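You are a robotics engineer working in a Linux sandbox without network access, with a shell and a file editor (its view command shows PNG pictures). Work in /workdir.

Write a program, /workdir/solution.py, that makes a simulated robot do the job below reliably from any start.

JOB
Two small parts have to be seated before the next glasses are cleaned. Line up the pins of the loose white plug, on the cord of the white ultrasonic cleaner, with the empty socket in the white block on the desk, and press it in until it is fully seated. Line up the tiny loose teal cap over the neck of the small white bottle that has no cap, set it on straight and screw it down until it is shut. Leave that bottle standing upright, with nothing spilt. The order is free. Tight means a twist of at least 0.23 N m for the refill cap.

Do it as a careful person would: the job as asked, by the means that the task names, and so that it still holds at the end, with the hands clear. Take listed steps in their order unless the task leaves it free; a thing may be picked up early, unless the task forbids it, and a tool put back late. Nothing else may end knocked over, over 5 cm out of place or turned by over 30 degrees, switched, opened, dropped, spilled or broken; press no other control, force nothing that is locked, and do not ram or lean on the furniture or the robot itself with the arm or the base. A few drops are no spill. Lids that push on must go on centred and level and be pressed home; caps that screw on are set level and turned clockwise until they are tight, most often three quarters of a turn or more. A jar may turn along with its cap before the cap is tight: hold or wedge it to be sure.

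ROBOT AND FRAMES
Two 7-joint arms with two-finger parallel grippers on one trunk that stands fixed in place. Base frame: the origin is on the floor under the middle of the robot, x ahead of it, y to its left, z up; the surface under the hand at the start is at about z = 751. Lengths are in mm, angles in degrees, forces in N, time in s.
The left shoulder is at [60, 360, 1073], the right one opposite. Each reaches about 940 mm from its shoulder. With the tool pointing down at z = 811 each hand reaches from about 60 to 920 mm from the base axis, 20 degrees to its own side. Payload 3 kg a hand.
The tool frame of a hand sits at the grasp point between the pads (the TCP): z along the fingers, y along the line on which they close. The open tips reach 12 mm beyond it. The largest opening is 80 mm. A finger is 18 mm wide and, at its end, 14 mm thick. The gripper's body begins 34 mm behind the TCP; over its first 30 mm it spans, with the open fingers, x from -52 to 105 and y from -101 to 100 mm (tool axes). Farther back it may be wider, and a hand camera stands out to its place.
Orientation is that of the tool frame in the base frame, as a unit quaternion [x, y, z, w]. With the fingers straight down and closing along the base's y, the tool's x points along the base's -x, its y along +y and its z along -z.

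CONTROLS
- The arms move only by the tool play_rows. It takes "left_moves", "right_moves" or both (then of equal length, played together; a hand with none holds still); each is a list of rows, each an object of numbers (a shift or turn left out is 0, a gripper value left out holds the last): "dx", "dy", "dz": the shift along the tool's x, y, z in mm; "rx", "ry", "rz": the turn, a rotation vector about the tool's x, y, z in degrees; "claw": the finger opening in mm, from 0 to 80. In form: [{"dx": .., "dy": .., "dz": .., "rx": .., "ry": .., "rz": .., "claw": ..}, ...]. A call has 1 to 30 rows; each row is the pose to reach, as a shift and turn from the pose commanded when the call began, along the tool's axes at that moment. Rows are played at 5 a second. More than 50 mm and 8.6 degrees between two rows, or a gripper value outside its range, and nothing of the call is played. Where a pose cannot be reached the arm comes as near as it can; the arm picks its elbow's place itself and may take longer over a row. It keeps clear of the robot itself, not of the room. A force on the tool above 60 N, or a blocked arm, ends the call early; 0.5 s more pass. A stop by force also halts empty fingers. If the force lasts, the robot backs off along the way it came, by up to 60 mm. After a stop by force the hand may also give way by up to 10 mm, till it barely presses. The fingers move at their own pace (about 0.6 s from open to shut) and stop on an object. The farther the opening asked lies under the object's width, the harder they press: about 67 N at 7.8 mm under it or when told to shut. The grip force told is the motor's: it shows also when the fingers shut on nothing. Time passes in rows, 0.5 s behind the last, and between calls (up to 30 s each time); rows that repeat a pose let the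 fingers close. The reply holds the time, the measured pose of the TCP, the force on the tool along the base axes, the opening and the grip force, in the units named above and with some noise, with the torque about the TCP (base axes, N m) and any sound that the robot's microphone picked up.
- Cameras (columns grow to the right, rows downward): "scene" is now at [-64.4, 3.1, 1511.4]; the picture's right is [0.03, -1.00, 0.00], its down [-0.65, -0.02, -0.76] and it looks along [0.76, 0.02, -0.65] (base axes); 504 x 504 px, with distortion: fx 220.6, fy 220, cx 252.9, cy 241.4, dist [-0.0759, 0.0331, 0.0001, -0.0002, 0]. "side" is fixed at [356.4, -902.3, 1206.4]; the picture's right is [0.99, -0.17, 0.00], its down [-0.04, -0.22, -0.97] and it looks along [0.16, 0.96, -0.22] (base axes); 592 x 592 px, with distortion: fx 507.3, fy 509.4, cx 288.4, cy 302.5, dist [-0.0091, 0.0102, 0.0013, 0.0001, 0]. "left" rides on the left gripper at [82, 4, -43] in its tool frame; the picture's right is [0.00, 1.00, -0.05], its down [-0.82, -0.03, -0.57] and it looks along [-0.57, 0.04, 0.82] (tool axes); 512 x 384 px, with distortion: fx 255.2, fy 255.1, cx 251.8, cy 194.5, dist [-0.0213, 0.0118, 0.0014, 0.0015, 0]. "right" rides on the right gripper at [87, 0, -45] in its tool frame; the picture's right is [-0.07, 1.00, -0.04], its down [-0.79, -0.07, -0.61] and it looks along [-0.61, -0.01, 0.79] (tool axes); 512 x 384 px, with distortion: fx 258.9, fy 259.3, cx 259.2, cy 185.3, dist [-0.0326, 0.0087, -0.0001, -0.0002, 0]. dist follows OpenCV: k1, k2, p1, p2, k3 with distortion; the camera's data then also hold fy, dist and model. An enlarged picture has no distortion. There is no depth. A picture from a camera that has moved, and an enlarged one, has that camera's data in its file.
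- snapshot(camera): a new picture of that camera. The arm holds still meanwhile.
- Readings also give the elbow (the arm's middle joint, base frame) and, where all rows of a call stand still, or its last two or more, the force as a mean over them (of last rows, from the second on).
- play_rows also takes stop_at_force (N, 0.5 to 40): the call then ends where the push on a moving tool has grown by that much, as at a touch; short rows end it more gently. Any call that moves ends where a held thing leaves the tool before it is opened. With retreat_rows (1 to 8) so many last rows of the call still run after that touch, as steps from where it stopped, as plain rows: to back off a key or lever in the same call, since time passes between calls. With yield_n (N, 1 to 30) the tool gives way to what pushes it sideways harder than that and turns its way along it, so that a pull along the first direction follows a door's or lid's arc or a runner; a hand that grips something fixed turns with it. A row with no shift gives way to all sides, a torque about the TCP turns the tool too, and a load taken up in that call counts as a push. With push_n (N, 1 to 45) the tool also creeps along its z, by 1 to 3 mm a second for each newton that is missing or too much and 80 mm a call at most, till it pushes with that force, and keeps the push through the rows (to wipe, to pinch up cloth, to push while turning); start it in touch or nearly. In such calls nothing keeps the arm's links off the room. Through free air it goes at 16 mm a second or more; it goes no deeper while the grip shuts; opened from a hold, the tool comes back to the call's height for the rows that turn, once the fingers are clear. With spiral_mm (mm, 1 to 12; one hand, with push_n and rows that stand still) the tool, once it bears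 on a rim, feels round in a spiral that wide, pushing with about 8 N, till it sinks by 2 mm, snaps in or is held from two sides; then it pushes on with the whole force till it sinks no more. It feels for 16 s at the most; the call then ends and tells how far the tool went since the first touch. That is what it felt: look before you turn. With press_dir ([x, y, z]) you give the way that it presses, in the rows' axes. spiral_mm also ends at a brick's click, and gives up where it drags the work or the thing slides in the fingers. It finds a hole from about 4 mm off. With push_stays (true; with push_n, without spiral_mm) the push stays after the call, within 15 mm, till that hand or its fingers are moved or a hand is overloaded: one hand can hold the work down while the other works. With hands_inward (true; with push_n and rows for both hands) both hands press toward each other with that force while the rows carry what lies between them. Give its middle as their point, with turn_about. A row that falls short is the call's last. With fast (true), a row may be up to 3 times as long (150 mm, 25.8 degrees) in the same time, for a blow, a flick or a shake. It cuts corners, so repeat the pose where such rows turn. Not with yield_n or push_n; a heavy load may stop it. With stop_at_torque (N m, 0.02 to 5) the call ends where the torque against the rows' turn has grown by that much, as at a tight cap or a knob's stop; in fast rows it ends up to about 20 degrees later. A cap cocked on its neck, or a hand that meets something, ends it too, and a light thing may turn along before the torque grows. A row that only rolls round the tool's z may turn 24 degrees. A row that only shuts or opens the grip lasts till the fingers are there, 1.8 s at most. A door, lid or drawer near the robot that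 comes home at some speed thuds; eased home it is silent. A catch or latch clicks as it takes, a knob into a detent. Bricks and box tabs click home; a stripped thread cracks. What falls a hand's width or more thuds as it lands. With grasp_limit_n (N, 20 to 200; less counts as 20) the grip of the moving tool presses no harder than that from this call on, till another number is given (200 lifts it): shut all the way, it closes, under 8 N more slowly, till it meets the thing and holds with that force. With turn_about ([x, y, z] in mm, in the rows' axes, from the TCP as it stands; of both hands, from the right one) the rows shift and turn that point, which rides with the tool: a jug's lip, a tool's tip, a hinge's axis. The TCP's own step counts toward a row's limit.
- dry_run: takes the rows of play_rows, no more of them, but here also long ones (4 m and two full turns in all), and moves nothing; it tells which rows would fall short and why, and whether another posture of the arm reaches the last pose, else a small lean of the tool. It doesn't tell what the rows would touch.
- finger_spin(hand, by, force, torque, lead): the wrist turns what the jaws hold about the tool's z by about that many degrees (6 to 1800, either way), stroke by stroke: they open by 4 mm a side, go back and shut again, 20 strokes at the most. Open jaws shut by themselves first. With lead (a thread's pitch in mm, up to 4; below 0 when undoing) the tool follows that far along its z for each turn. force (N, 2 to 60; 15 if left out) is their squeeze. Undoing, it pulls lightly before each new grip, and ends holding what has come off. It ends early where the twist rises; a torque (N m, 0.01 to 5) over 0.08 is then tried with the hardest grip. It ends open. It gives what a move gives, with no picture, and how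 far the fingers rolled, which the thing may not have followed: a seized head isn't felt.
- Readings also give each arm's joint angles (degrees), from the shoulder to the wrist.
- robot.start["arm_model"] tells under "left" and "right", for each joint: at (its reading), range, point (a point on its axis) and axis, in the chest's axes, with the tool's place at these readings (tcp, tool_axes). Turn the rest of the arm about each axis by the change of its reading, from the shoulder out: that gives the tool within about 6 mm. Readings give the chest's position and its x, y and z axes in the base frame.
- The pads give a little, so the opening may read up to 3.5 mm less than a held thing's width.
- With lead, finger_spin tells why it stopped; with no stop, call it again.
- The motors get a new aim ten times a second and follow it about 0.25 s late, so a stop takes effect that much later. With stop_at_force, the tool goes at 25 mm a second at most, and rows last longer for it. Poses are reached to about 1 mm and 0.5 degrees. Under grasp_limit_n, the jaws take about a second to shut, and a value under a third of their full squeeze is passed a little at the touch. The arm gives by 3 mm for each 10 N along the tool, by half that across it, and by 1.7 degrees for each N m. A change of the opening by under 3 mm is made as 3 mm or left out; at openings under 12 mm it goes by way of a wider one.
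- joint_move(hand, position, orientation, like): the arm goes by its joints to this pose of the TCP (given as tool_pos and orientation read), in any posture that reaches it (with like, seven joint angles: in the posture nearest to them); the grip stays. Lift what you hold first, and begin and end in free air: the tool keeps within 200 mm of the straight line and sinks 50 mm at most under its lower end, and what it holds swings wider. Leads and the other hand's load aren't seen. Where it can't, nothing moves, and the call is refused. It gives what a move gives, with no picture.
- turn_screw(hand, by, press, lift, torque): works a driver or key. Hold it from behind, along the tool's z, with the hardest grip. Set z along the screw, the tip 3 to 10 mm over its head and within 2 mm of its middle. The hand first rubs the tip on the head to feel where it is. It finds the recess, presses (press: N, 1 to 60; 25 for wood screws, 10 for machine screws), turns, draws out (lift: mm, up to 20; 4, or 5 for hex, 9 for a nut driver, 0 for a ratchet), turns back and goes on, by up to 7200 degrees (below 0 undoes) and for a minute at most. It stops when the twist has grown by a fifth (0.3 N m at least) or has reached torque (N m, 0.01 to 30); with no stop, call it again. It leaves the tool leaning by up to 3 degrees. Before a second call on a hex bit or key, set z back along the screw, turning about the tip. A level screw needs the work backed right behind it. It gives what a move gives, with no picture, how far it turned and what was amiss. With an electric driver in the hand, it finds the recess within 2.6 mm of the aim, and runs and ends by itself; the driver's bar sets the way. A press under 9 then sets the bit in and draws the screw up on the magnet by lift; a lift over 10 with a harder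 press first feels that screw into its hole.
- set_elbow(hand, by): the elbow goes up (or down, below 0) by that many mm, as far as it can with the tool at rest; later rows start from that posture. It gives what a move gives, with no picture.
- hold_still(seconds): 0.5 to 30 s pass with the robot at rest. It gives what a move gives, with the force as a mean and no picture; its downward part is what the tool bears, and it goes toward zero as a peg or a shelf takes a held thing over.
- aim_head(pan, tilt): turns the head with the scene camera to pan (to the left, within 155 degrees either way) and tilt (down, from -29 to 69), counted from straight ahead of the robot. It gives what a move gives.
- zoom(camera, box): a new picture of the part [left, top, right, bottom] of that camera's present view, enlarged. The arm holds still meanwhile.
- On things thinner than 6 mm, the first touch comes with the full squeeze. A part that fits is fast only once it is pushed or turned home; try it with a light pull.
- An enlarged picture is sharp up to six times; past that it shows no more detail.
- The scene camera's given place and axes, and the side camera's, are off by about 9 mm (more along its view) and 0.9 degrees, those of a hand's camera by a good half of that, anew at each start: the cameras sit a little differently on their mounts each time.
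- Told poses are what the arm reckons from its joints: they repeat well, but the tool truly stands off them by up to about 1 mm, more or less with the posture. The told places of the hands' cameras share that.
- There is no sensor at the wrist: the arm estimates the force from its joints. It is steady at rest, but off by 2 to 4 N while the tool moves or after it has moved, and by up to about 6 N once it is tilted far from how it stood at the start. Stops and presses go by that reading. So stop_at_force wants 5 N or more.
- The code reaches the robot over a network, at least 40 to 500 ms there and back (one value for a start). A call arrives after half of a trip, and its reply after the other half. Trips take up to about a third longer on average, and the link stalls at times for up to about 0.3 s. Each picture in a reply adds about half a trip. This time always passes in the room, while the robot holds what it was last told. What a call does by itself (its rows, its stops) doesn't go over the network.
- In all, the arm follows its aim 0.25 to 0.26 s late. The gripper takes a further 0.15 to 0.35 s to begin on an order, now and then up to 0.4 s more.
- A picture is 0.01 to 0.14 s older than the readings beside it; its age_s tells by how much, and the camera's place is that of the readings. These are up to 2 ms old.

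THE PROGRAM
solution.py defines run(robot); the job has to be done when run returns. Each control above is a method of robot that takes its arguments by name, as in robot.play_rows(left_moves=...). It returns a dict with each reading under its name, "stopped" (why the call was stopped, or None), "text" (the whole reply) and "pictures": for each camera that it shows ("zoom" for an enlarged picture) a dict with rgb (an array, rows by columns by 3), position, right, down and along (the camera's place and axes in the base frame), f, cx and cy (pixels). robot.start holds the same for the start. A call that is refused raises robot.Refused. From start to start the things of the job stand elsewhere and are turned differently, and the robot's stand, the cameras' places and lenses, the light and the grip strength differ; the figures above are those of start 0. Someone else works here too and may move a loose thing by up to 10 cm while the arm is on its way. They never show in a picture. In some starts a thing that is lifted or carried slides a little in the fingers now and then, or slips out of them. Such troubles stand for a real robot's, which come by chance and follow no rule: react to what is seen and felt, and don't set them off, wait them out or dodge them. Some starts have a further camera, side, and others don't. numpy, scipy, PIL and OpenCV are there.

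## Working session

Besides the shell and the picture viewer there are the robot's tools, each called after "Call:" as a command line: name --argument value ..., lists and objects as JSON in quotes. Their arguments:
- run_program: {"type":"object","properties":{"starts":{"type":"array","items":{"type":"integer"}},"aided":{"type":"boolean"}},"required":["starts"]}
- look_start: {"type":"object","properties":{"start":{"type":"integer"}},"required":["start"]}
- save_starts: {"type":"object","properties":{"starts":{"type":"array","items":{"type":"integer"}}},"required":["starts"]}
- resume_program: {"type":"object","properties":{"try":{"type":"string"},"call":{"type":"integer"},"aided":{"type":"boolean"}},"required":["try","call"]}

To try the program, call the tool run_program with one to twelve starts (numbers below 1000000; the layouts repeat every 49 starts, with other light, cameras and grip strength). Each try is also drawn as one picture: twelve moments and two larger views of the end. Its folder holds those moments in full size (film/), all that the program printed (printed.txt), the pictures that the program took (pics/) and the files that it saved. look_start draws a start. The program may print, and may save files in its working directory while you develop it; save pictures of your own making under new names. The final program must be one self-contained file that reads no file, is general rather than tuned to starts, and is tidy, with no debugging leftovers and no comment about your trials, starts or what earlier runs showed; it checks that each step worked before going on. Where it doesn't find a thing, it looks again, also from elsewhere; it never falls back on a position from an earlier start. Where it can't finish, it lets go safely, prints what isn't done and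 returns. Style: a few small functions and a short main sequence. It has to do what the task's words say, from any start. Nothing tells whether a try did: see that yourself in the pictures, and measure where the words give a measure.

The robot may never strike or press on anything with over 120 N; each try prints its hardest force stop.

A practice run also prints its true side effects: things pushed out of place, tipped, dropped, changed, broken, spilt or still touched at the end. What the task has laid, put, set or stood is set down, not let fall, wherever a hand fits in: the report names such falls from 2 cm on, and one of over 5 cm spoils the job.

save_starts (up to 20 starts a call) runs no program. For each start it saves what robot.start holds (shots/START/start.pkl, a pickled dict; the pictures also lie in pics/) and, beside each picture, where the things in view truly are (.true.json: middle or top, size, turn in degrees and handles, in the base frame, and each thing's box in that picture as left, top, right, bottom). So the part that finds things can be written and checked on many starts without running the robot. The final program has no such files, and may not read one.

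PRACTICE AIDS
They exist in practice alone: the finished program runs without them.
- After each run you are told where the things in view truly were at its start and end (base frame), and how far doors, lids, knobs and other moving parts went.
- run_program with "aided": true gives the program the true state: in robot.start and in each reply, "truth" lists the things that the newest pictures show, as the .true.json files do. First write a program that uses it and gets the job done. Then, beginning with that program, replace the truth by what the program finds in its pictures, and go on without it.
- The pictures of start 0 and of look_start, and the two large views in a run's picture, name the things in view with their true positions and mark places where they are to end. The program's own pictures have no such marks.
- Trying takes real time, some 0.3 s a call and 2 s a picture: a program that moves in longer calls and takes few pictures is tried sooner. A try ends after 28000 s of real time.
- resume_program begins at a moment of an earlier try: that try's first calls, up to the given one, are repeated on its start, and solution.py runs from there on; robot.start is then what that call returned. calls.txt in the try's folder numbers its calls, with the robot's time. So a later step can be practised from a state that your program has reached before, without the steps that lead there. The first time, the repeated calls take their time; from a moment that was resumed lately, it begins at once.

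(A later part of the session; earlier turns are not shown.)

```bash
cd /workdir && cat src/d_view.py src/e_fit.py src/f_find.py
```

```text
# ---------------------------------------------------------------- pictures

class View:
    """A picture with its camera."""

    def __init__(self, picture, correction=np.eye(4)):
        self.rgb = cv2.GaussianBlur(np.asarray(picture["rgb"], np.float32), (0, 0), 1)
        axes = np.array([picture[name] for name in ("right", "down", "along")]).T
        self.pose = pose(picture["position"], turn_of(axes)) @ correction
        self.focal, self.middle = picture["f"], np.array([picture["cx"], picture["cy"]])
        self.size = np.array(self.rgb.shape[1::-1])
        self.tones = 3 * self.rgb - 2 * self.rgb.mean(2, keepdims=True)

    def project(self, points):
        local = apply(inverse(self.pose), points)
        return self.middle + self.focal * local[..., :2] / local[..., 2:]

    def rays(self, pixels):
        return unit(np.insert(pixels - self.middle, 2, self.focal, -1)) @ self.pose[:3, :3].T

    def on_level(self, pixels, height):
        eye, rays = self.pose[:3, 3], self.rays(pixels)
        return eye + rays * (height - eye[2]) / rays[..., 2:]

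    def scale(self, point):
        """Pixels to the mm at that point."""
        return self.focal / apply(inverse(self.pose), point)[..., 2]

    def disc(self, height, width):
        """A filter kernel of that width in mm, for things at that height in the middle of the picture."""
        size = int(width * self.scale(self.on_level(self.size / 2, height))) | 1
        return cv2.getStructuringElement(cv2.MORPH_ELLIPSE, (size, size))


def circle(radius, height=0.0):
    angles = np.linspace(0, 2 * np.pi, 48, endpoint=False)
    return np.c_[radius * np.cos(angles), radius * np.sin(angles), np.full(48, height)]


def sample(image, pixels):
    return cv2.remap(image, pixels.astype(np.float32), None, cv2.INTER_LINEAR, borderMode=cv2.BORDER_REPLICATE)


def find_holes(view, height):
    """Pixels of the socket's left and right hole: a pair of black dots on a wide, light ground."""
    grey = view.rgb.mean(2)
    ground = cv2.morphologyEx(grey, cv2.MORPH_CLOSE, view.disc(height, 10))
    dark = 0.65 - grey / (ground + 1)
    labels, count = ndimage.label(dark > 0)
    dots = np.reshape(ndimage.center_of_mass(dark, labels, range(1, count + 1)), (-1, 2))[:, ::-1]
    places = view.on_level(dots, height)
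    best, found = 0.45, None
    for pair in np.argwhere(length(places[:, None] - places - (0, 19, 0)) < 6):
        around = places[pair].mean(0) + np.r_[circle(3), circle(19)][:, ::-1]
        light = sample(grey, view.project(around[None]))
        contrast = (light.min() - sample(grey, dots[None, pair]).max()) / (light.max() + 10)
        if contrast > best:
            best, found = contrast, dots[pair]
    return found


def calibrate(sights, desk):
    """From sights of the holes (camera, view, pixels): the desk frame and how each camera really sits."""
    spreads = {"scene": [5, 5, 11, 0.6, 0.6, 0.6], "left": [3, 3, 7, 0.3, 0.3, 0.3], "right": [3, 3, 7, 0.3, 0.3, 0.3]}

    def unpack(x):
        errors = x[4:].reshape(3, 6) * list(spreads.values())
        return desk @ pose(x[:3], x[3] * UP), dict(zip(spreads, pose(errors[:, :3], errors[:, 3:])))

    def misses(x):
        frame, corrections = unpack(x)
        holes, found = apply(frame, [(0, 9.5, 80), (0, -9.5, 80)]), [x[4:]]
        for camera, view, pixels in sights:
            local = apply(inverse(view.pose @ corrections[camera]), holes)
            a, b = (pixels - view.middle) * local[:, 2:] / view.focal - local[:, :2]
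            found += [(a + b) / 0.8, (a - b) * view.scale(holes[0]) / 0.15]
        return np.concatenate(found)

    calibrate.n = len(sights)  # DEBUG
    return unpack(least_squares(misses, np.zeros(22), loss="soft_l1", f_scale=2).x)


# ---------------------------------------------------------------- shapes and their outlines

def turned(*profile):
    """Points of a body of revolution, from pairs of radius and height."""
    return np.concatenate([circle(*ring) for ring in profile])


def rounded_box(size, radius):
    ball = unit(np.array(list(itertools.product((-1, -0.4, -0.01, 0.01, 0.4, 1), repeat=3))))
    return np.sign(ball) * (np.array(size) / 2 - radius) + radius * ball


# A shape is a list of convex parts. The origin is under the cap and the bottle, and in the plug's middle.
CAP = [turned((12.2, 0), (12.2, 14), (11.4, 15.2))]
BOTTLE = [turned((19.5, 0), (22.1, 2.6), (22.1, 75.5), (19, 84.3), (9.7, 91)), turned((9.7, 90), (9.7, 104))]
PLUG = [rounded_box((35, 39, 23), 4), apply(pose(2 * UP, (90, 0, 0)), turned((5.2, 18.5), (5.2, 34))),
        *(turned((2.3, -11), (2.3, -29), (1.1, -31)) + (x, 0, 0) for x in (-9.5, 9.5))]


def outline(shape, place, view):
    """Points on the shape's silhouette, their pixels, and the outward directions there in the picture."""
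    points, normals, hulls = [], [], []
    for part in shape:
        part = apply(place, part)
        ring = cv2.convexHull(view.project(part).astype(np.float32), returnPoints=False)[:, 0]
        corners = part[np.r_[ring, ring[0]]]
        pixels = view.project(corners)
        sides = np.diff(pixels, axis=0)
        outward = unit(sides[:, ::-1] * (1, -1))
        run = np.r_[0, length(sides).cumsum()]
        stops = np.arange(0, run[-1], view.scale(place[:3, 3]))
        points.append(np.array([np.interp(stops, run, values) for values in corners.T]).T)
        normals.append(outward[np.searchsorted(run, stops, "right") - 1])
        hulls.append((outward, (outward * pixels[1:]).sum(1)))
    points, normals = np.concatenate(points), np.concatenate(normals)
    pixels = view.project(points)
    shown = ((pixels > 5) & (pixels < view.size - 5)).all(1)
    for outward, levels in hulls:
        shown &= (pixels @ outward.T - levels).max(1) > -0.1
    return points[shown], pixels[shown], normals[shown]


def edges(shape, place, view, reach):
    """For each outline point: how a change of pose moves it, the way to the nearby edge, its blur and its strength."""
    points, pixels, normals = outline(shape, place, view)
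    if not len(points):
        return np.zeros((0, 9))
    ways, scale = np.linspace(-reach, reach, 31), view.scale(points)[:, None]
    line = pixels[:, None] + (ways * scale)[..., None] * normals[:, None]
    ahead, behind = (sample(view.tones, line + side * normals[:, None]) for side in (1.5, -1.5))
    change = length(ahead - behind) / (length(ahead + behind).mean(1, keepdims=True) + 100)
    odds = (change * np.exp(-(ways / reach) ** 2) + 1e-4) ** 4
    odds /= odds.sum(1, keepdims=True)
    way = odds @ ways
    rays = view.rays(pixels) @ view.pose[:3, :3]
    across = np.c_[normals, -(normals * rays[:, :2]).sum(1) / rays[:, 2]] @ view.pose[:3, :3].T @ place[:3, :3]
    swing = np.radians(np.cross(apply(inverse(place), points), across))
    return np.c_[across, swing, way, odds @ ways ** 2 - way ** 2, np.tanh(change.max(1) / 0.04) ** 2]


def fit(shape, place, views, freedom, reaches=(8, 6, 4, 3, 2, 1.5, 1, 1, 0.7)):
    """Move the shape till its outline lies on edges. Gives the share of it that does, and the pose.

    freedom tells how far it may shift along and turn about each of its axes in one round.
    """
    for reach in reaches:
        found = np.concatenate([edges(shape, place, view, reach) for view in views])
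        J, (way, blur, strength) = found[:, :6] * freedom, found[:, 6:].T
        weighted = J.T * strength / (blur + way ** 2 + (reach / 3) ** 2) / 5
        step = np.linalg.solve(weighted @ J + np.eye(6), weighted @ way) * freedom
        place = place @ pose(step[:3], step[3:])
    return Fit((strength * (abs(way) < reach / 2)).sum() / (len(way) + 1), place)


def best_fit(fits):
    return max(fits, key=lambda found: found.share)


def blobs(view, colour, height, narrow, wide):
    """Places at that height where a patch between two widths stands out by that colour, the strongest first."""
    signal = cv2.morphologyEx(np.log(view.rgb + 25) @ np.float32(colour), cv2.MORPH_OPEN, view.disc(height, narrow))
    ring = [np.roll(signal, step, (0, 1)) for step in circle(len(view.disc(height, wide)) / 2)[::2, :2].astype(int)]
    peaks = cv2.GaussianBlur(signal - np.sort(ring, axis=0)[18], view.disc(height, 2 * narrow).shape, 0)
    rows, columns = np.nonzero((peaks == cv2.dilate(peaks, view.disc(height, 3 * narrow))) & (peaks > 0.03))
    return view.on_level(np.c_[columns, rows][np.argsort(-peaks[rows, columns])], height)


# ---------------------------------------------------------------- finding things

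def survey(cell):
    """Find the socket, and with it the desk frame and the true seats of the cameras."""
    for arm in cell.arms:
        arm.move(arm.rest)
    height = 751 + 80
    for pan, y in ((0, -170), (-20, -400), (10, 100)):
        cell.turn_head(pan, 45)
        view = cell.view((870, y, height), 260)
        holes = find_holes(view, height)
        if holes is not None:
            break
    else:
        raise Failed("the socket was not found")
    sights = [("scene", view, holes)]
    cell.room.desk = pose(view.on_level(holes, height).mean(0) - 80 * UP)
    cell.room.boxes["unknown"] = [(-620, -80, 0), (-220, 600, 110)]
    for arm in (cell.right, cell.left):
        for side, slope, distance, roll in ((180, 35, 400, 180), (180, 22, 250, 180), (205, 35, 260, 260),
                                            (155, 35, 260, 100), (180, 45, 230, 20)):
            target = cell.room.at(0, 0, 80)
            if arm.aim(target, side, slope, distance, (roll, roll - 30, roll + 30)):
                view = arm.view(target, 70)
                holes = find_holes(view, target[2])
                if holes is not None:
                    sights.append((arm.side, view, holes))
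                    cell.room.desk, corrections = calibrate(sights, cell.room.desk)
        arm.park()
        if sum(sight[0] == arm.side for sight in sights) < 2:
            raise Failed("the socket could not be seen from near by")
    cell.corrections = corrections
    cell.turn_head(0, 45)


def spots(cell, low, high, colour, height, narrow, wide):
    """Where a thing may be in a part of the desk, with the camera that shows it: the head's, then a hand's."""
    room, low, high = cell.room, np.array(low), np.array(high)
    middle = room.at(*(low + high) / 2, height)
    cell.park()
    for camera, side in ((cell, None), (cell.right, 250), (cell.right, 130)):
        if side is None or camera.aim(middle, side, 60, 420):
            view = camera.view(middle, max(high - low) / 2)
            places = blobs(view, colour, middle[2], narrow, wide)
            local = apply(inverse(room.desk), places)[:, :2]
            places = places[((local > low) & (local < high)).all(1)]
            yield from [(camera, place) for place in places if not room.hides(place, view.pose[:3, 3])][:3]


def measure(camera, shape, foot, rise=4):
    """The fit of an upright thing that stands near that point; rise is how far its height may be off."""
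    height = shape[-1][:, 2].max()
    view = camera.view(foot + height / 2 * UP, 35 + height / 2.5)
    place = fit(shape, pose(foot), [view], (8, 8, 0, 0, 0, 0), (18, 14, 10, 7, 5)).place
    return fit(shape, place, [view], (4, 4, rise, 0, 0, 0), (4, 3, 2, 1.5, 1.5, 1.2, 1.2, 1.2))


def find_bottle(cell):
    """The foot of the bottle that stands in front of the cleaner, and whether the cap is on it."""
    for name in ("unknown", "bottle"):
        cell.room.boxes.pop(name, None)
    for camera, place in spots(cell, (-630, -100), (-210, 610), WHITE, 78, 20, 70):
        share, place = measure(camera, BOTTLE, place - 78 * UP, rise=0)
        if share > 0.65:
            foot = place[:3, 3]
            cell.room.note_bottle(foot)
            view = camera.view(foot + 90 * UP, 60)
            top, body = np.log(sample(view.rgb, view.project(foot + np.outer((104, 50), UP))[None])[0] + 25) @ TEAL
            return foot, top - body > 0.15
    raise Failed("no standing bottle was found")


def fit_cap(views, middle):
    """The pose of the loose cap, whichever way up it lies. Its open end shows a rim around a hollow."""
    guesses = [pose(middle, spin * UP) @ pose(turn=(tip, 0, 0)) for spin, tip in ((0, 0), (0, 90), (60, 90), (120, 90))]
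    share, cap = best_fit(fit(CAP, guess @ pose(-7.6 * UP), views, (5, 5, 5, 10, 10, 0), (14, 10, 7, 5, 4, 3, 2, 1.5, 1.5, 1.5))
                          for guess in guesses)
    ends = (cap, cap @ pose(15.2 * UP, (180, 0, 0)))
    view, k = min(itertools.product(views, (0, 1)), key=lambda pair: unit(pair[0].pose[:3, 3] - middle) @ ends[pair[1]][:3, 2])
    rim, inside = sample(view.rgb[..., 1], view.project(apply(ends[k], np.array([circle(10.8), circle(8)]))))
    fit_cap.hollow = abs(rim - inside).mean() / rim.mean()  # DEBUG
    return Fit(share, ends[k] if abs(rim - inside).mean() > 0.12 * rim.mean() else ends[1 - k])


def find_cap(cell):
    arm = cell.right
    for _, place in spots(cell, (-630, -200), (-100, 610), TEAL, 10, 12, 45):
        views = [arm.view(place, 40) for side in (235, 180, 125) if arm.aim(place, side, 45, 260)]
        if len(views) > 1:
            share, cap = fit_cap(views, place)
            if share > 0.7:
                return cap
    raise Failed("the cap was not found")


def confirm(arm, shape, foot, slack):
    """The exact foot of a thing, by a look from the hand just before it is touched."""
    share, place = measure(arm, shape, foot)
    if share < 0.6 or length(place[:3, 3] - foot) > slack:
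        raise Failed("a thing is no longer where it was seen")
    return place[:3, 3]


def whiteness(view):
    """A picture in which the plug and its cord stand out from the mat, its print and the desk."""
    return np.log(view.rgb + 0.4 * view.rgb.mean()) @ np.float32((0.55, 1, -0.55))


def cord_votes(view, height):
    """For each pixel, from -1 to 1, how much it looks like a part of the cord."""
    vote = np.tanh(cv2.morphologyEx(whiteness(view), cv2.MORPH_TOPHAT, view.disc(height, 16)) / 0.12 - 0.8)
    vote[[0, -1]] = vote[:, [0, -1]] = 0
    return vote


def trace_cord(room, views, cords, goal, slack):
    """The cord's course from one of these beginnings to within slack of the goal, by a beam search in steps of 10 mm."""
    votes, scores = [cord_votes(view, room.desk[2, 3] + 50) for view in views], np.zeros(len(cords))
    for rest in range(CORD_LENGTH, 0, -10):
        parents = RNG.integers(len(cords), size=30000)
        last = unit(cords[parents, -1] - cords[parents, -2])
        ahead = unit(RNG.normal(last, 0.3))
        points = cords[parents, -1:] + ahead[:, None] * [[3.3], [6.7], [10]]
        tips, height = points[:, -1], points[:, -1, 2] - room.desk[2, 3]
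        scores = scores[parents] - 3 * length(ahead - last) ** 2 - np.maximum(-height, height / 300)
        scores -= np.maximum(0, length(tips - goal) - rest - slack)
        for vote, view in zip(votes, views):
            pixels = view.project(cords)
            fresh = (length(pixels[:, :-3] - pixels[:, -1:]) > 7 * view.scale(cords[:, -1:])).all(1)
            scores += np.minimum(sample(vote, view.project(points)).mean(1), fresh[parents]) * 4 / len(views)
        order = np.argsort(-scores)
        keep = order[np.sort(np.unique(tips[order] // 4 @ (1, 1e3, 1e6), return_index=True)[1])[:800]]
        cords, scores = np.concatenate([cords[parents[keep]], tips[keep, None]], 1), scores[keep]
    trace_cord.score = scores[0]  # DEBUG
    return ndimage.gaussian_filter1d(ndimage.zoom(cords[0], (3, 1), order=1), 2, axis=0, mode="nearest")


def spot_plug(room, views):
    """About where the plug is: the white lump to which the cord leads from the cleaner."""
    outlet = room.at(*CORD_OUTLET)
    end = trace_cord(room, views, RNG.normal(outlet, (10, 10, 2), (800, 1, 3)) + [(-3, 9, 0), (0, 0, 0)], outlet, np.inf)[-4]
    places = RNG.normal((*end[:2], room.desk[2, 3] + 25), (40, 40, 5), (9000, 3))
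    votes = -(length(places - end) / 130) ** 2
    for view in views:
        rings = (view.project(places[:, None] + circle(radius) @ view.pose[:3, :3].T) for radius in (9, 36))
        inside, around = (np.sort(sample(whiteness(view), ring)) for ring in rings)
        votes += np.tanh((inside[:, 16] - around[:, 32]) / 0.2) / len(views)
    return places[votes.argmax()]


def fit_plug(room, views, middle):
    """The pose of the plug that lies near that point, whichever way round."""
    def rated(guess):
        share, place = fit(PLUG, guess, views, (5, 5, 5, 10, 10, 10), (6, 5, 4, 3, 2, 1.5, 1.2))
        lowest = apply(place, np.concatenate(PLUG))[:, 2].min() - room.desk[2, 3] - 1
        return Fit(share + place[2, 2] / 50 - max(0, abs(lowest) - 4) / 60, place)

    guesses = pose(RNG.normal(middle, 4, (50, 3)), RNG.normal(0, 90, (50, 3)))
    best = best_fit(fit(PLUG[:1], guess, views, (5, 5, 5, 12, 12, 12), (16, 12, 10, 8, 6, 5, 4, 3, 3)) for guess in guesses)
    flips = pose(turn=Rotation.create_group("O").as_rotvec(degrees=True))
    for changes in (flips, pose(RNG.normal(0, 2, (16, 3)), RNG.normal(0, 12, (16, 3))), flips):
        best = best_fit(rated(guess) for guess in (best.place, *best.place @ changes))
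    return best


def find_plug(cell):
    """The pose of the loose plug, and the course of its cord from there."""
    arm, room = cell.right, cell.room
    cell.park()
    middle, swing = room.at(-130, 150, 40), RNG.normal(0, 30 * cell.variety)
    near, wide = [], [cell.view(middle, 240)]
    wide += [arm.view(middle, 220) for side in (135, 240) if arm.aim(middle, side + swing, 40, 430)]
    place = spot_plug(room, wide)
    for side, slope in ((250, 45), (190, 75), (185, 40), (125, 50)):
        if arm.aim(place, side + swing, slope, 300):
            near.append(arm.view(place, 70))
            wide.append(arm.view((2 * place + room.at(*CORD_OUTLET)) / 3, 200))
    if len(near) > 1:
        share, plug = fit_plug(room, near, spot_plug(room, wide))
        if share > 0.7:
            return plug, trace_cord(room, wide, apply(plug, [[(0, -24, 2), (0, -34, 2)]]), room.at(*CORD_OUTLET), 50)
    raise Failed("the plug was not found")
```

```bash
cd /workdir && cat src/g_cap.py; cat dev/aid.py; cat dev/mk.sh dev/mkr.sh dev/t3.py dev/t8.py dev/s3.py dev/ed.py; ls dev
```

```text
# ---------------------------------------------------------------- the cap

def hook(arm, held, mouth, heading, turn):
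    """Catch the neck with one side of the cap's rim, level the cap and lower it; tells whether it sank on."""
    def at(out, depth, tilt):
        rim = pose(mouth, heading * UP) @ pose((10.3 + out, 0, -depth), (0, tilt, 0))
        return rim @ pose((-10.3, 0, 0), (turn - heading) * UP) @ inverse(held)

    arm.settle(at(2.8, -6, 18))
    path = ((2.8, -2, 18), (2.8, 2, 18), (2.8, 2, 18), (0, 2, 18), (-1.5, 2, 18), (-2.2, 2.3, 12), (-2.8, 2.6, 6),
            (-3.3, 3, 0), (-3.3, 3, 0))
    before = arm.read("wrist_force")[2]
    arm.play([inverse(arm.tool) @ at(*step) for step in path])
    if arm.read("wrist_force")[2] - before < 6:
        arm.move(at(-2, 13, 0), 2, stop_at_force=7)
    return (arm.tool @ held)[2, 3] < mouth[2] - 4


def seat_cap(arm, held, bottle, heading):
    """Set the held cap on the neck, each new try at a slightly different turn."""
    home = bottle
    for turn in (0, 10, -10, 5, -5, 15, 2, 12, -8, 7, -3, -13):
        arm.carry([tool_pose(bottle + 150 * UP, heading)])
        bottle = confirm(arm, BOTTLE, bottle, 25)
        cap = arm.tool @ held
        cap = fit(CAP, cap, [arm.view(cap[:3, 3], 30)], (0.1, 0.3, 3, 0, 0.5, 0), (6, 4, 3, 2, 1.5, 1)).place
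        held = inverse(arm.tool) @ cap
        towards_home = heading if (bottle - home) @ arm.tool[:3, 0] > -6 else heading + 180
        if hook(arm, held, bottle + 104 * UP, towards_home, turn):
            return
    raise Failed("the cap did not go on the neck")


def set_cap(plan, cap, bottle):
    """Pick the upright cap up and set it on the bottle."""
    _, arm, route, _ = begin([plan])
    heading = heading_of(route[0])
    arm.grip(50)
    arm.approach(tool_pose(confirm(arm, CAP, cap, 25) + 60 * UP, heading))
    grasp = tool_pose(confirm(arm, CAP, cap, 25) + 16 * UP, heading)
    arm.approach(grasp)
    try:
        arm.take(24.4)
        arm.carry([shifted(grasp, 125 * UP)])
        seat_cap(arm, pose(16 * UP, (180, 0, 0)), bottle, heading)
    except Failed:
        if arm.holds():
            arm.put_down([shifted(arm.tool, 25 * UP), shifted(grasp, 125 * UP), grasp])
        raise
    finally:
        arm.withdraw(50, 110)


def rearrange_cap(cell, cap, bottle):
    """Move the cap to an open spot and, unless it is upright, tip it about a quarter turn towards that."""
    middle, axis = apply(cap, 7.6 * UP), cap[:3, 2]
    middle[2] = max(apply(cap, CAP[0])[:, 2].min(), cell.room.desk[2, 3]) + 17.5
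    headings = range(0, 360, 20) if abs(axis[2]) > 0.7 else [bearing(axis)]
    moves = [(h + a, lean, lean) for h in headings for a in (0, 180) for lean in (0, 30, 45)]
    if axis[2] < 0.7:
        moves += [move for h in headings for low in (-28, -23, -18) for move in ((h, low, 48), (h + 180, 48, low))]
    places = [cell.room.at(-400, y, 17.5) for y in range(-80, 300, 40)]
    place = min((p for p in places if length(p - bottle) > 190), key=lambda p: length(p - middle))
    routes, merits = [], []
    for (heading, first, last), swing in itertools.product(moves, (0, 70, -70, 140, -140)):
        pick, put = tool_pose(middle, heading, first), tool_pose(place, heading + swing, last)
        routes.append([shifted(T, z * UP) for T, z in ((pick, 110), (pick, 0), (pick, 20), (put, 20), (put, 0))])
        merits.append(abs(last - first) / 10 - abs(swing) / 200)
    _, arm, route, _ = begin([arm.choose(routes, 50, merits, margin=12) for arm in cell.arms])
    arm.grip(50)
    try:
        arm.approach(route[1])
        arm.take(24.4)
        arm.put_down(route[2:])
    finally:
        arm.grip(50)
        arm.move(shifted(arm.tool, 110 * UP), 20)


def put_cap_on(cell, bottle):
    """Bring the cap to where it can be taken from above, if need be, and set it on the bottle."""
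    for _ in range(6):
        cap = find_cap(cell)
        foot = cap[:3, 3]
        stops = ((foot, 130, 0), (foot, 16, 0), (foot, 130, 0), (bottle, 150, 0), (bottle, 122, 18), (bottle, 122, -18))
        routes = [[tool_pose(p + z * UP, heading, lean) for p, z, lean in stops] for heading in range(0, 360, 20)]
        plan = cap[2, 2] > 0.9 and best_plan(arm.choose(routes, 50, margin=20, least=6) for arm in cell.arms)
        if plan:
            return set_cap(plan, foot, bottle)
        rearrange_cap(cell, cap, bottle)
    raise Failed("the cap could not be turned upright")


def plan_screwing(cell, bottle):
    """Plans for one hand to hold the bottle from the side and the other to turn the cap from across it."""
    holds = []
    for arm, heading in itertools.product(cell.arms, range(0, 360, 15)):
        grips = [tool_pose(bottle + z * UP, heading, lean) @ pose((0, 0, -3)) for lean, z in ((84, 62), (78, 57), (70, 50))]
        plan = arm.choose([[g @ pose((50, 0, -80)), g @ pose((10, 0, -55)), g] for g in grips], 70, margin=15, skip=["bottle"])
        holds += [plan] if plan else []
    options = list(itertools.product((50, 62), (245, 225, 205, 185, 165), (60, 30)))
    pairs = []
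    for hold in sorted(holds, key=lambda plan: -plan.worth):
        routes = []
        for lean, across, stroke in options:
            turn = [tool_pose(bottle + 108 * UP, heading_of(hold.route[0]) + across - a, lean) for a in (0, stroke)]
            routes.append([turn[0] @ pose((0, 0, -60)), *turn])
        beside = hold.postures[-1]
        turn = hold.arm.other.choose(routes, 40, [o[2] / 50 for o in options], 20, skip=["bottle"], beside=beside)
        pairs += [(hold, turn)] if turn else []
        if len(pairs) == 8:
            break
    if not pairs:
        raise Failed("there is no room for both hands at the bottle")
    return max(pairs, key=lambda pair: pair[0].worth + pair[1].worth)


def stroke(arm, turns, squeeze, enough):
    """Turn the cap by each of the turns till the twist is enough, and let go. Gives the twist that it bore."""
    def twist():
        return -arm.other.read("ft_torque")[2]

    arm.grip(0, squeeze)
    down, start = -arm.tool[2, :3], twist()
    for turn in turns:
        steps = [pose(turn=down * a) for a in np.linspace(0, turn, int(turn / 7) + 2)[1:]]
        arm.play(steps, **(dict(push_n=6, press_dir=down.tolist()) if turn > 5 else {}))
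        if twist() - start > enough:
            break
    loaded = twist()
    arm.grip(40)
    return min(loaded - start, loaded - twist())


def screw_cap(cell, seen):
    """Hold the bottle and turn the cap down till it has borne the twist twice."""
    hold, turn = plan_screwing(cell, seen)
    holder, arm = hold.arm, turn.arm
    sweep = length(turn_of(inverse(turn.route[1]) @ turn.route[2]))
    with contextlib.ExitStack() as afterwards:
        holder.grip(70)
        holder.travel(hold.postures[0])
        holder.move(shifted(hold.route[1], confirm(holder, BOTTLE, seen, 25) - seen), 15)
        afterwards.callback(holder.move, hold.route[0], 15)
        bottle = confirm(holder, BOTTLE, seen, 25)
        holder.approach(shifted(hold.route[2], bottle - seen))
        afterwards.callback(holder.withdraw, 70, 50)
        holder.take(43, 45)
        arm.grip(40)
        arm.travel(turn.postures[0])
        afterwards.callback(arm.park)
        grasp = shifted(turn.route[1], confirm(arm, CAP, bottle + 96 * UP, 9) - seen - 95 * UP)
        arm.approach(grasp)
        afterwards.callback(arm.withdraw, 40, 60)
        for _ in range(int(900 / sweep)):
            if stroke(arm, [sweep], 22, 1) > 0.1:
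                arm.settle(grasp)
                if all(stroke(arm, [1] * 10, 45, 0.45) > 0.3 for _ in range(2)):
                    return
            grasp = shifted(grasp, -sweep / 180 * UP)
            arm.settle(grasp)
    raise Failed("the cap did not become tight")


def shut_bottle(cell):
    bottle, capped = find_bottle(cell)
    if not capped:
        put_cap_on(cell, bottle)
        bottle, capped = find_bottle(cell)
    if not capped:
        raise Failed("the cap is not on the bottle")
    screw_cap(cell, bottle)


import pickle, time, traceback
np.set_printoptions(precision=2,suppress=True,linewidth=220)
LOG=open('log.txt','w'); CALLS=open('long.txt','w'); DATA={}; CELL=[]; DEPTH=[0]
def log(*a):
    print(*a,file=LOG,flush=True); print(*a,file=CALLS,flush=True)
def tr(cell=None): return {k:v[-1] for k,v in DATA.get('truth',{}).items()}
def brief(x):
    if isinstance(x,Fit): return 'Fit(%.2f %s)'%(x.share,brief(x.place))
    if isinstance(x,Plan): return 'Plan(%.2f %s %s %s)'%(x.worth,x.arm.side,x.postures[0].round(),brief(x.route[-1]))
    if isinstance(x,np.ndarray) and x.shape==(4,4): return '%s z%s h%.0f'%(x[:3,3].round(1),x[:3,2].round(2),heading_of(x))
    if isinstance(x,np.ndarray) and x.size>12: return 'arr%s'%(x.shape,)
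    if isinstance(x,tuple): return ' | '.join(map(brief,x))
    if isinstance(x,float): return '%.2f'%x
    return str(x)
def show(arm,tag,names=()):
    o=arm.cell.state;T=tr();h=arm.side
    log(tag,o['time'],o[h+'_tool_pos'],'F',o[h+'_wrist_force'],'gap',o[h+'_finger_gap'],*[(T[n]['centre'],T[n]['yaw'],T[n]['tilt']) for n in names if n in T])
def pack(v): return dict(rgb=cv2.imencode('.png',v.raw)[1],position=v.pose[:3,3],right=v.pose[:3,0],down=v.pose[:3,1],along=v.pose[:3,2],f=v.focal,cx=v.middle[0],cy=v.middle[1])
def dump(): pickle.dump(DATA,open('data.pkl','wb'))
class Spy:
    def __init__(s,r): s.r=r; s.start=r.start; s.Refused=r.Refused; s.note(r.start); s.n=0
    def note(s,o):
        for t in o.get('truth',[]):
            if t['name']=='refill cap' and t['centre'][1]>380 and t['centre'][2]>800: continue
            DATA.setdefault('truth',{}).setdefault(t['name'],[]).append(t)
        return o
    def __getattr__(s,n):
        def call(**k):
            s.n+=1
            try: o=s.note(getattr(s.r,n)(**k))
            except s.Refused as e:
                log('REFUSED',s.n,n,e,np.round(k.get('like',0)),np.round(k.get('position',0)),'from',CELL and 'hand' in k and CELL[0].state[k['hand']+'_joint angles']); raise
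            h=k.get('hand') or ('left' if 'left_moves' in k else 'right' if 'right_moves' in k else None)
            if h:
                extra=[l[:200] for l in o['text'].split('\n') if not l.startswith(('left_','right_','chest','head','time','right joints','left joints','stops so far'))]
                line=('   #%d'%s.n,n[:5],h[0],o['time'],o[h+'_tool_pos'],'F',o[h+'_wrist_force'],'Tz',o['left_ft_torque'][2],o['right_ft_torque'][2],'gap',o[h+'_finger_gap'],o[h+'_grasp_force'],np.round(o[h+'_joint angles']),{a:b for a,b in k.items() if a in('push_n','stop_at_force','spiral_mm')} or '',extra or '')
                (log if (extra and n=='play_rows' and 'stop_at_force' not in k) or (o['stopped'] and n!='play_rows') else lambda *a:print(*a,file=CALLS,flush=True))(*line)
            else: print('   #%d'%s.n,n,k.get('camera',''),file=CALLS)
            return o
        return call
_vi=View.__init__
def _v(s,p,*a): _vi(s,p,*a); s.raw=np.asarray(p['rgb'],np.uint8)
View.__init__=_v
_ci=Cell.__init__
def _c(s,r): _ci(s,Spy(r)); CELL[:]=[s]
Cell.__init__=_c
def trace(name,note=None,owner=None):
    f=getattr(owner,name) if owner else globals().get(name)
    if f is None: return
    def g(*a,**k):
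        t=time.process_time()
        try: r=f(*a,**k)
        except Failed as e: log('#%d'%CELL[0].robot.n,name,'FAILED',e); raise
        log('#%d'%CELL[0].robot.n,name,brief(r) if r is not None else '',(note(r,*a,**k) or '') if note else '','(%.0fs)'%(time.process_time()-t) if time.process_time()-t>5 else ''); return r
    g.__name__=name
    setattr(owner,name,g) if owner else globals().__setitem__(name,g)
def store(tag,**k): DATA.setdefault(tag,[]).append(k)
def _sv(r,cell):
    DATA['desk']=cell.room.desk; DATA['corr']=cell.corrections
    return 'socket %s yaw %.1f '%(cell.room.at(11,0,80).round(1),turn_of(cell.room.desk)[2]-90)+' '.join(str(np.r_[c[:3,3],turn_of(c)].round(1)) for c in cell.corrections.values())+' n=%d'%calibrate.n
trace('survey',_sv)
trace('measure',lambda r,c,s,f,**k:('cap' if s is CAP else 'bottle')+' '+getattr(c,'side','scene'))
trace('fit_plug',lambda r,room,v,c:store('fit_plug',views=[pack(x) for x in v],middle=c,r=tuple(r)) or 'n%d sc %.0f'%(len(v),trace_cord.score))
trace('spot_plug',lambda r,room,v:store('cord' if len(v)>3 else 'cord0',views=[pack(x) for x in v],place=r,boxes=dict(room.boxes),score=trace_cord.score))
trace('find_plug',lambda r,cell:DATA['cord'][-1].update(plug=r[0],r=r[1]))
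trace('hook',lambda r,arm,held,mouth,h,t:'held %s turn %d depth %.1f'%(brief(held),t,(arm.tool@held)[2,3]-mouth[2]))
trace('stroke',lambda r,arm,*a:'%s gap %s F %s'%(arm.tool[:3,3].round(1),a[1],arm.other.read('wrist_force')))
for n in ('set_cap','plan_screwing','screw_cap'): trace(n)
def attempt(f,*a):
    try: f(*a); return True
    except Failed as e: log('failed',e)
    except Exception: log(traceback.format_exc())
    finally: dump()
trace('fit_cap',lambda r,v,m:store('fit_cap',views=[pack(x) for x in v],middle=m,r=tuple(r),truth=tr().get('refill cap')) or 'hollow %.2f'%fit_cap.hollow)
def _pd(p,cell,plug,cord):
    if not p: return 'NONE'
    G=p.route[2]; sw=np.diff(np.unwrap([heading_of(T) for T in p.route],period=360)).sum()
    w=width_at(G,plug); up=len(p.route)>8 and (p.route[-1]@inverse(G)@plug)[2,1]<0; g=inverse(plug)@G
    return '{%s%s l%.0f r%.0f h%.1f a%.0f w%.0f}'%('SLV' if w<20 else 'side' if abs(G[:3,1]@plug[:3,0])>.7 else 'END','^'*int(up),np.degrees(np.arccos(-G[2,2])),np.degrees(np.arctan2(-g[0,2],-g[2,2])),hindrance(p.arm,G,cord,w+PLAY),(inverse(G)@p.route[1])[1,3],sw)
trace('plan_plugging',_pd); trace('plan_shifting',_pd)
for n in ('rearrange_cap','plan_dragging','shift_plug','drag_plug','insert_plug','press_plug','socket_is_empty','find_bottle'): trace(n)
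PN=['ultrasonic cleaner plug']
def resumed(robot,desk,corr):
    class R:
        start=dict(robot.start); Refused=robot.Refused
        def __getattr__(s,n): return getattr(robot,n)
    R.start['pictures']={}
    for c in ('scene','left','right'):
        o=robot.snapshot(camera=c); p=dict(R.start['pictures'],**o['pictures']); R.start.update(o); R.start['pictures']=p
    cell=Cell(R()); DATA['desk']=cell.room.desk=np.array(desk); DATA['corr']={k:np.array(v) for k,v in corr.items()}; cell.corrections={k:np.array(v) for k,v in corr.items()}
    return cell
def finish(cell):
    if cell.room.desk is not None: cell.view(cell.room.at(-200,180,40),380)
    U=DATA.get('truth',{}).get('ultrasonic cleaner')
    if U: log('CLEANER moved',np.subtract(U[-1]['centre'],U[0]['centre']))
    log('END',cell.state['time']); dump()
    cell.do('aim_head',pan=120,tilt=0)
@contextlib.contextmanager
def watch(cell,plan,side=112,slope=25):
    """debug: the left camera watches every move of the right arm"""
    L=cell.left; rest=L.rest; mv=Arm.move
    def m(s,*a,**k):
        r=mv(s,*a,**k)
        if s is cell.right and length((s.tool-DATA.get('wl',0))[:3,3])>21:
            DATA['wl']=s.tool
            v=L.view((s.tool[:3,3]*3+cell.room.at(*CORD_OUTLET))/4,150); store('watch',view=pack(v),n=cell.robot.n); U=DATA['truth']['ultrasonic cleaner']
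            log('   watch',cell.robot.n,apply(inverse(cell.room.desk),s.tool[:3,3]).round(),np.subtract(U[-1]['centre'],U[0]['centre']))
        return r
    if plan.arm is cell.right and L.aim(cell.room.at(-130,100,60),side,slope,560): L.rest=L.tool; Arm.move=m
    try: yield
    finally: Arm.move=mv; L.rest=rest
#!/bin/bash
# mk.sh test-file [src parts...]
cd /workdir; t=$1; cat src/[a-y]_*.py dev/aid.py $t > solution.py
#!/bin/bash
# mkr.sh test-file run-folder [index of the plug state]
cd /workdir; dev/mk.sh $1
python - $2 ${3:-0} >> solution.py <<'PY'
import sys,pickle
D=pickle.load(open(f'/workdir/runs/{sys.argv[1]}/data.pkl','rb'))
print('DESK=',D['desk'].tolist()); print('CORR=',{k:v.tolist() for k,v in D['corr'].items()})
if 'cord' in D:
    e=D['cord'][int(sys.argv[2])]; print('BOTTLE0=',[[float(x) for x in p] for p in e['boxes']['bottle']])
    if 'plug' in e: print('PLUG0=np.array(',e['plug'].tolist(),')'); print('CORD0=np.array(',e['r'].round(1).tolist(),')')
PY
def run(robot):
    cell=Cell(robot)
    attempt(lambda: persist(survey,cell,2) and persist(plug_in,cell,2))
    attempt(cell.park); finish(cell)
def bring_plug(cell):
    plug, cord = find_plug(cell)
    cell.right.park()
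    direct = plan_plugging(cell, plug, cord)
    if not direct: raise Failed('no plan')
    with watch(cell,direct): insert_plug(direct, plug)
def run(robot):
    cell=Cell(robot)
    attempt(lambda: persist(survey,cell,2) and persist(plug_in,cell,2))
    attempt(cell.park); finish(cell)
# s3.py RUN...: one line per plug move, and top views of each state
exec(open('/workdir/dev/ds.py').read())
import re
ims=[]; N=8
def top(P,c):
    im=np.full((230,200,3),40,np.uint8); im[-1]=im[:,-1]=128
    px=lambda p:np.c_[(320-p[:,1])/2,(80-p[:,0])/2].astype(np.int32)
    for n in ('cleaner','block','glasses','shelf'): cv2.rectangle(im,*map(tuple,px(np.array(Room().boxes[n]))),(90,90,90))
    for j,part in sorted(enumerate(PLUG),key=lambda a:apply(P,a[1])[:,2].mean()): cv2.fillConvexPoly(im,cv2.convexHull(px(apply(P,part))),(255,255,255) if j<2 else (200,100,255))
    for i in np.argsort(c[:,2]): cv2.circle(im,tuple(px(c)[i]),1,cv2.applyColorMap(np.uint8([[min(255,max(0,c[i,2]*2+30))]]),cv2.COLORMAP_JET)[0,0].tolist(),-1)
    return im
for r in runs(*sys.argv[1:]):
    D=load(r); out=r+':'; L=open(f'/workdir/runs/{r}/long.txt').read().split('\n'); gap=''
    for l in L:
        m=re.search(r' gap ([\d.]+) ',l)
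        if m: gap=m[1]
        for pat,fmt in ((r'#(\d+) fit_plug Fit\((\S+).*z\[.* (\S+) ?\]','\n  #{} fit {} z{}'),(r'plan_(\w)\w+ Plan\((\S+) (\w)',' {}({}{})'),(r'plan_.*(\{.*\})','{}'),(r'heard: (snap|thud)',' *{}*'),(r'in hand (\S+)',' h{}'),(r'confirm plug (\S+)',' c{}'),(r'TROUBLE \S+ (.{0,24})',' !{} g'+gap),(r'(shift|drag|insert|press)_plug  ',' {}'),(r'^  (touch|spiral|in) ([-\d.]+) ',' {}{}'),(r'CLEANER moved (.*)','\n  cleaner {}'),(r'^(Traceback|REFUSED)',' {}'),(r'^NOTE (.*)',' {}')):
            m=re.search(pat,l)
            if m: out+=fmt.format(*m.groups())
        m=re.search(r'unwinding (\S+)\.\d+ off (\S+) score (\S+)',l)
        if m and ' turn ' not in out.split('\n')[-1]: out+=' turn {} off {} sc {}'.format(*m.groups())
    print(out)
    row=[label(top(inverse(D['desk'])@e['plug'],apply(inverse(D['desk']),e['r'])),r[9:]+':%d'%i) for i,e in enumerate(D.get('cord',[])) if 'plug' in e][:N]
    ims+=row+[np.zeros((2,2),np.uint8)]*0
sheet(ims,N)
import re
def sub(f,a,b):
    f='/workdir/src/'+f if '/' not in f else f
    s=open(f).read(); assert s.count(a)==1,(f,a,s.count(a)); open(f,'w').write(s.replace(a,b))
def func(f,name,new):
    f='/workdir/src/'+f if '/' not in f else f
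    s=open(f).read(); i=s.index('def %s('%name); m=re.compile(r'\n\n\n(?=\S)|\n*\Z').search(s,i); open(f,'w').write(s[:i]+new.strip('\n')+s[m.start():])
a.py
aid.py
allc.py
base0.py
base1.py
cord0.pkl
cord1.pkl
cord13.pkl
cord17.pkl
cord18.pkl
cord20.pkl
cord22.pkl
cord23.pkl
cord28.pkl
cord3.pkl
cord32.pkl
cord33.pkl
cord34.pkl
cord35.pkl
cord36.pkl
cord37.pkl
cord38.pkl
cord39.pkl
cord4.pkl
cord40.pkl
cord42.pkl
cord43.pkl
cord44.pkl
cord45.pkl
cord46.pkl
cord48.pkl
cord8.pkl
cord9.pkl
cords.py
ds.py
ed.py
kin0.py
last.py
layout.py
mk.sh
mkr.sh
mont.py
off.py
ov.py
pa.sh
plot.py
s2.sh
s3.py
sum.py
t1.py
t2.py
t3.py
t4.py
t5.py
t6.py
t7.py
t8.py
t_cap.py
t_help.py
t_hook.py
t_plug.py
t_two.py
truth.py
w.py
x_lib.py
```

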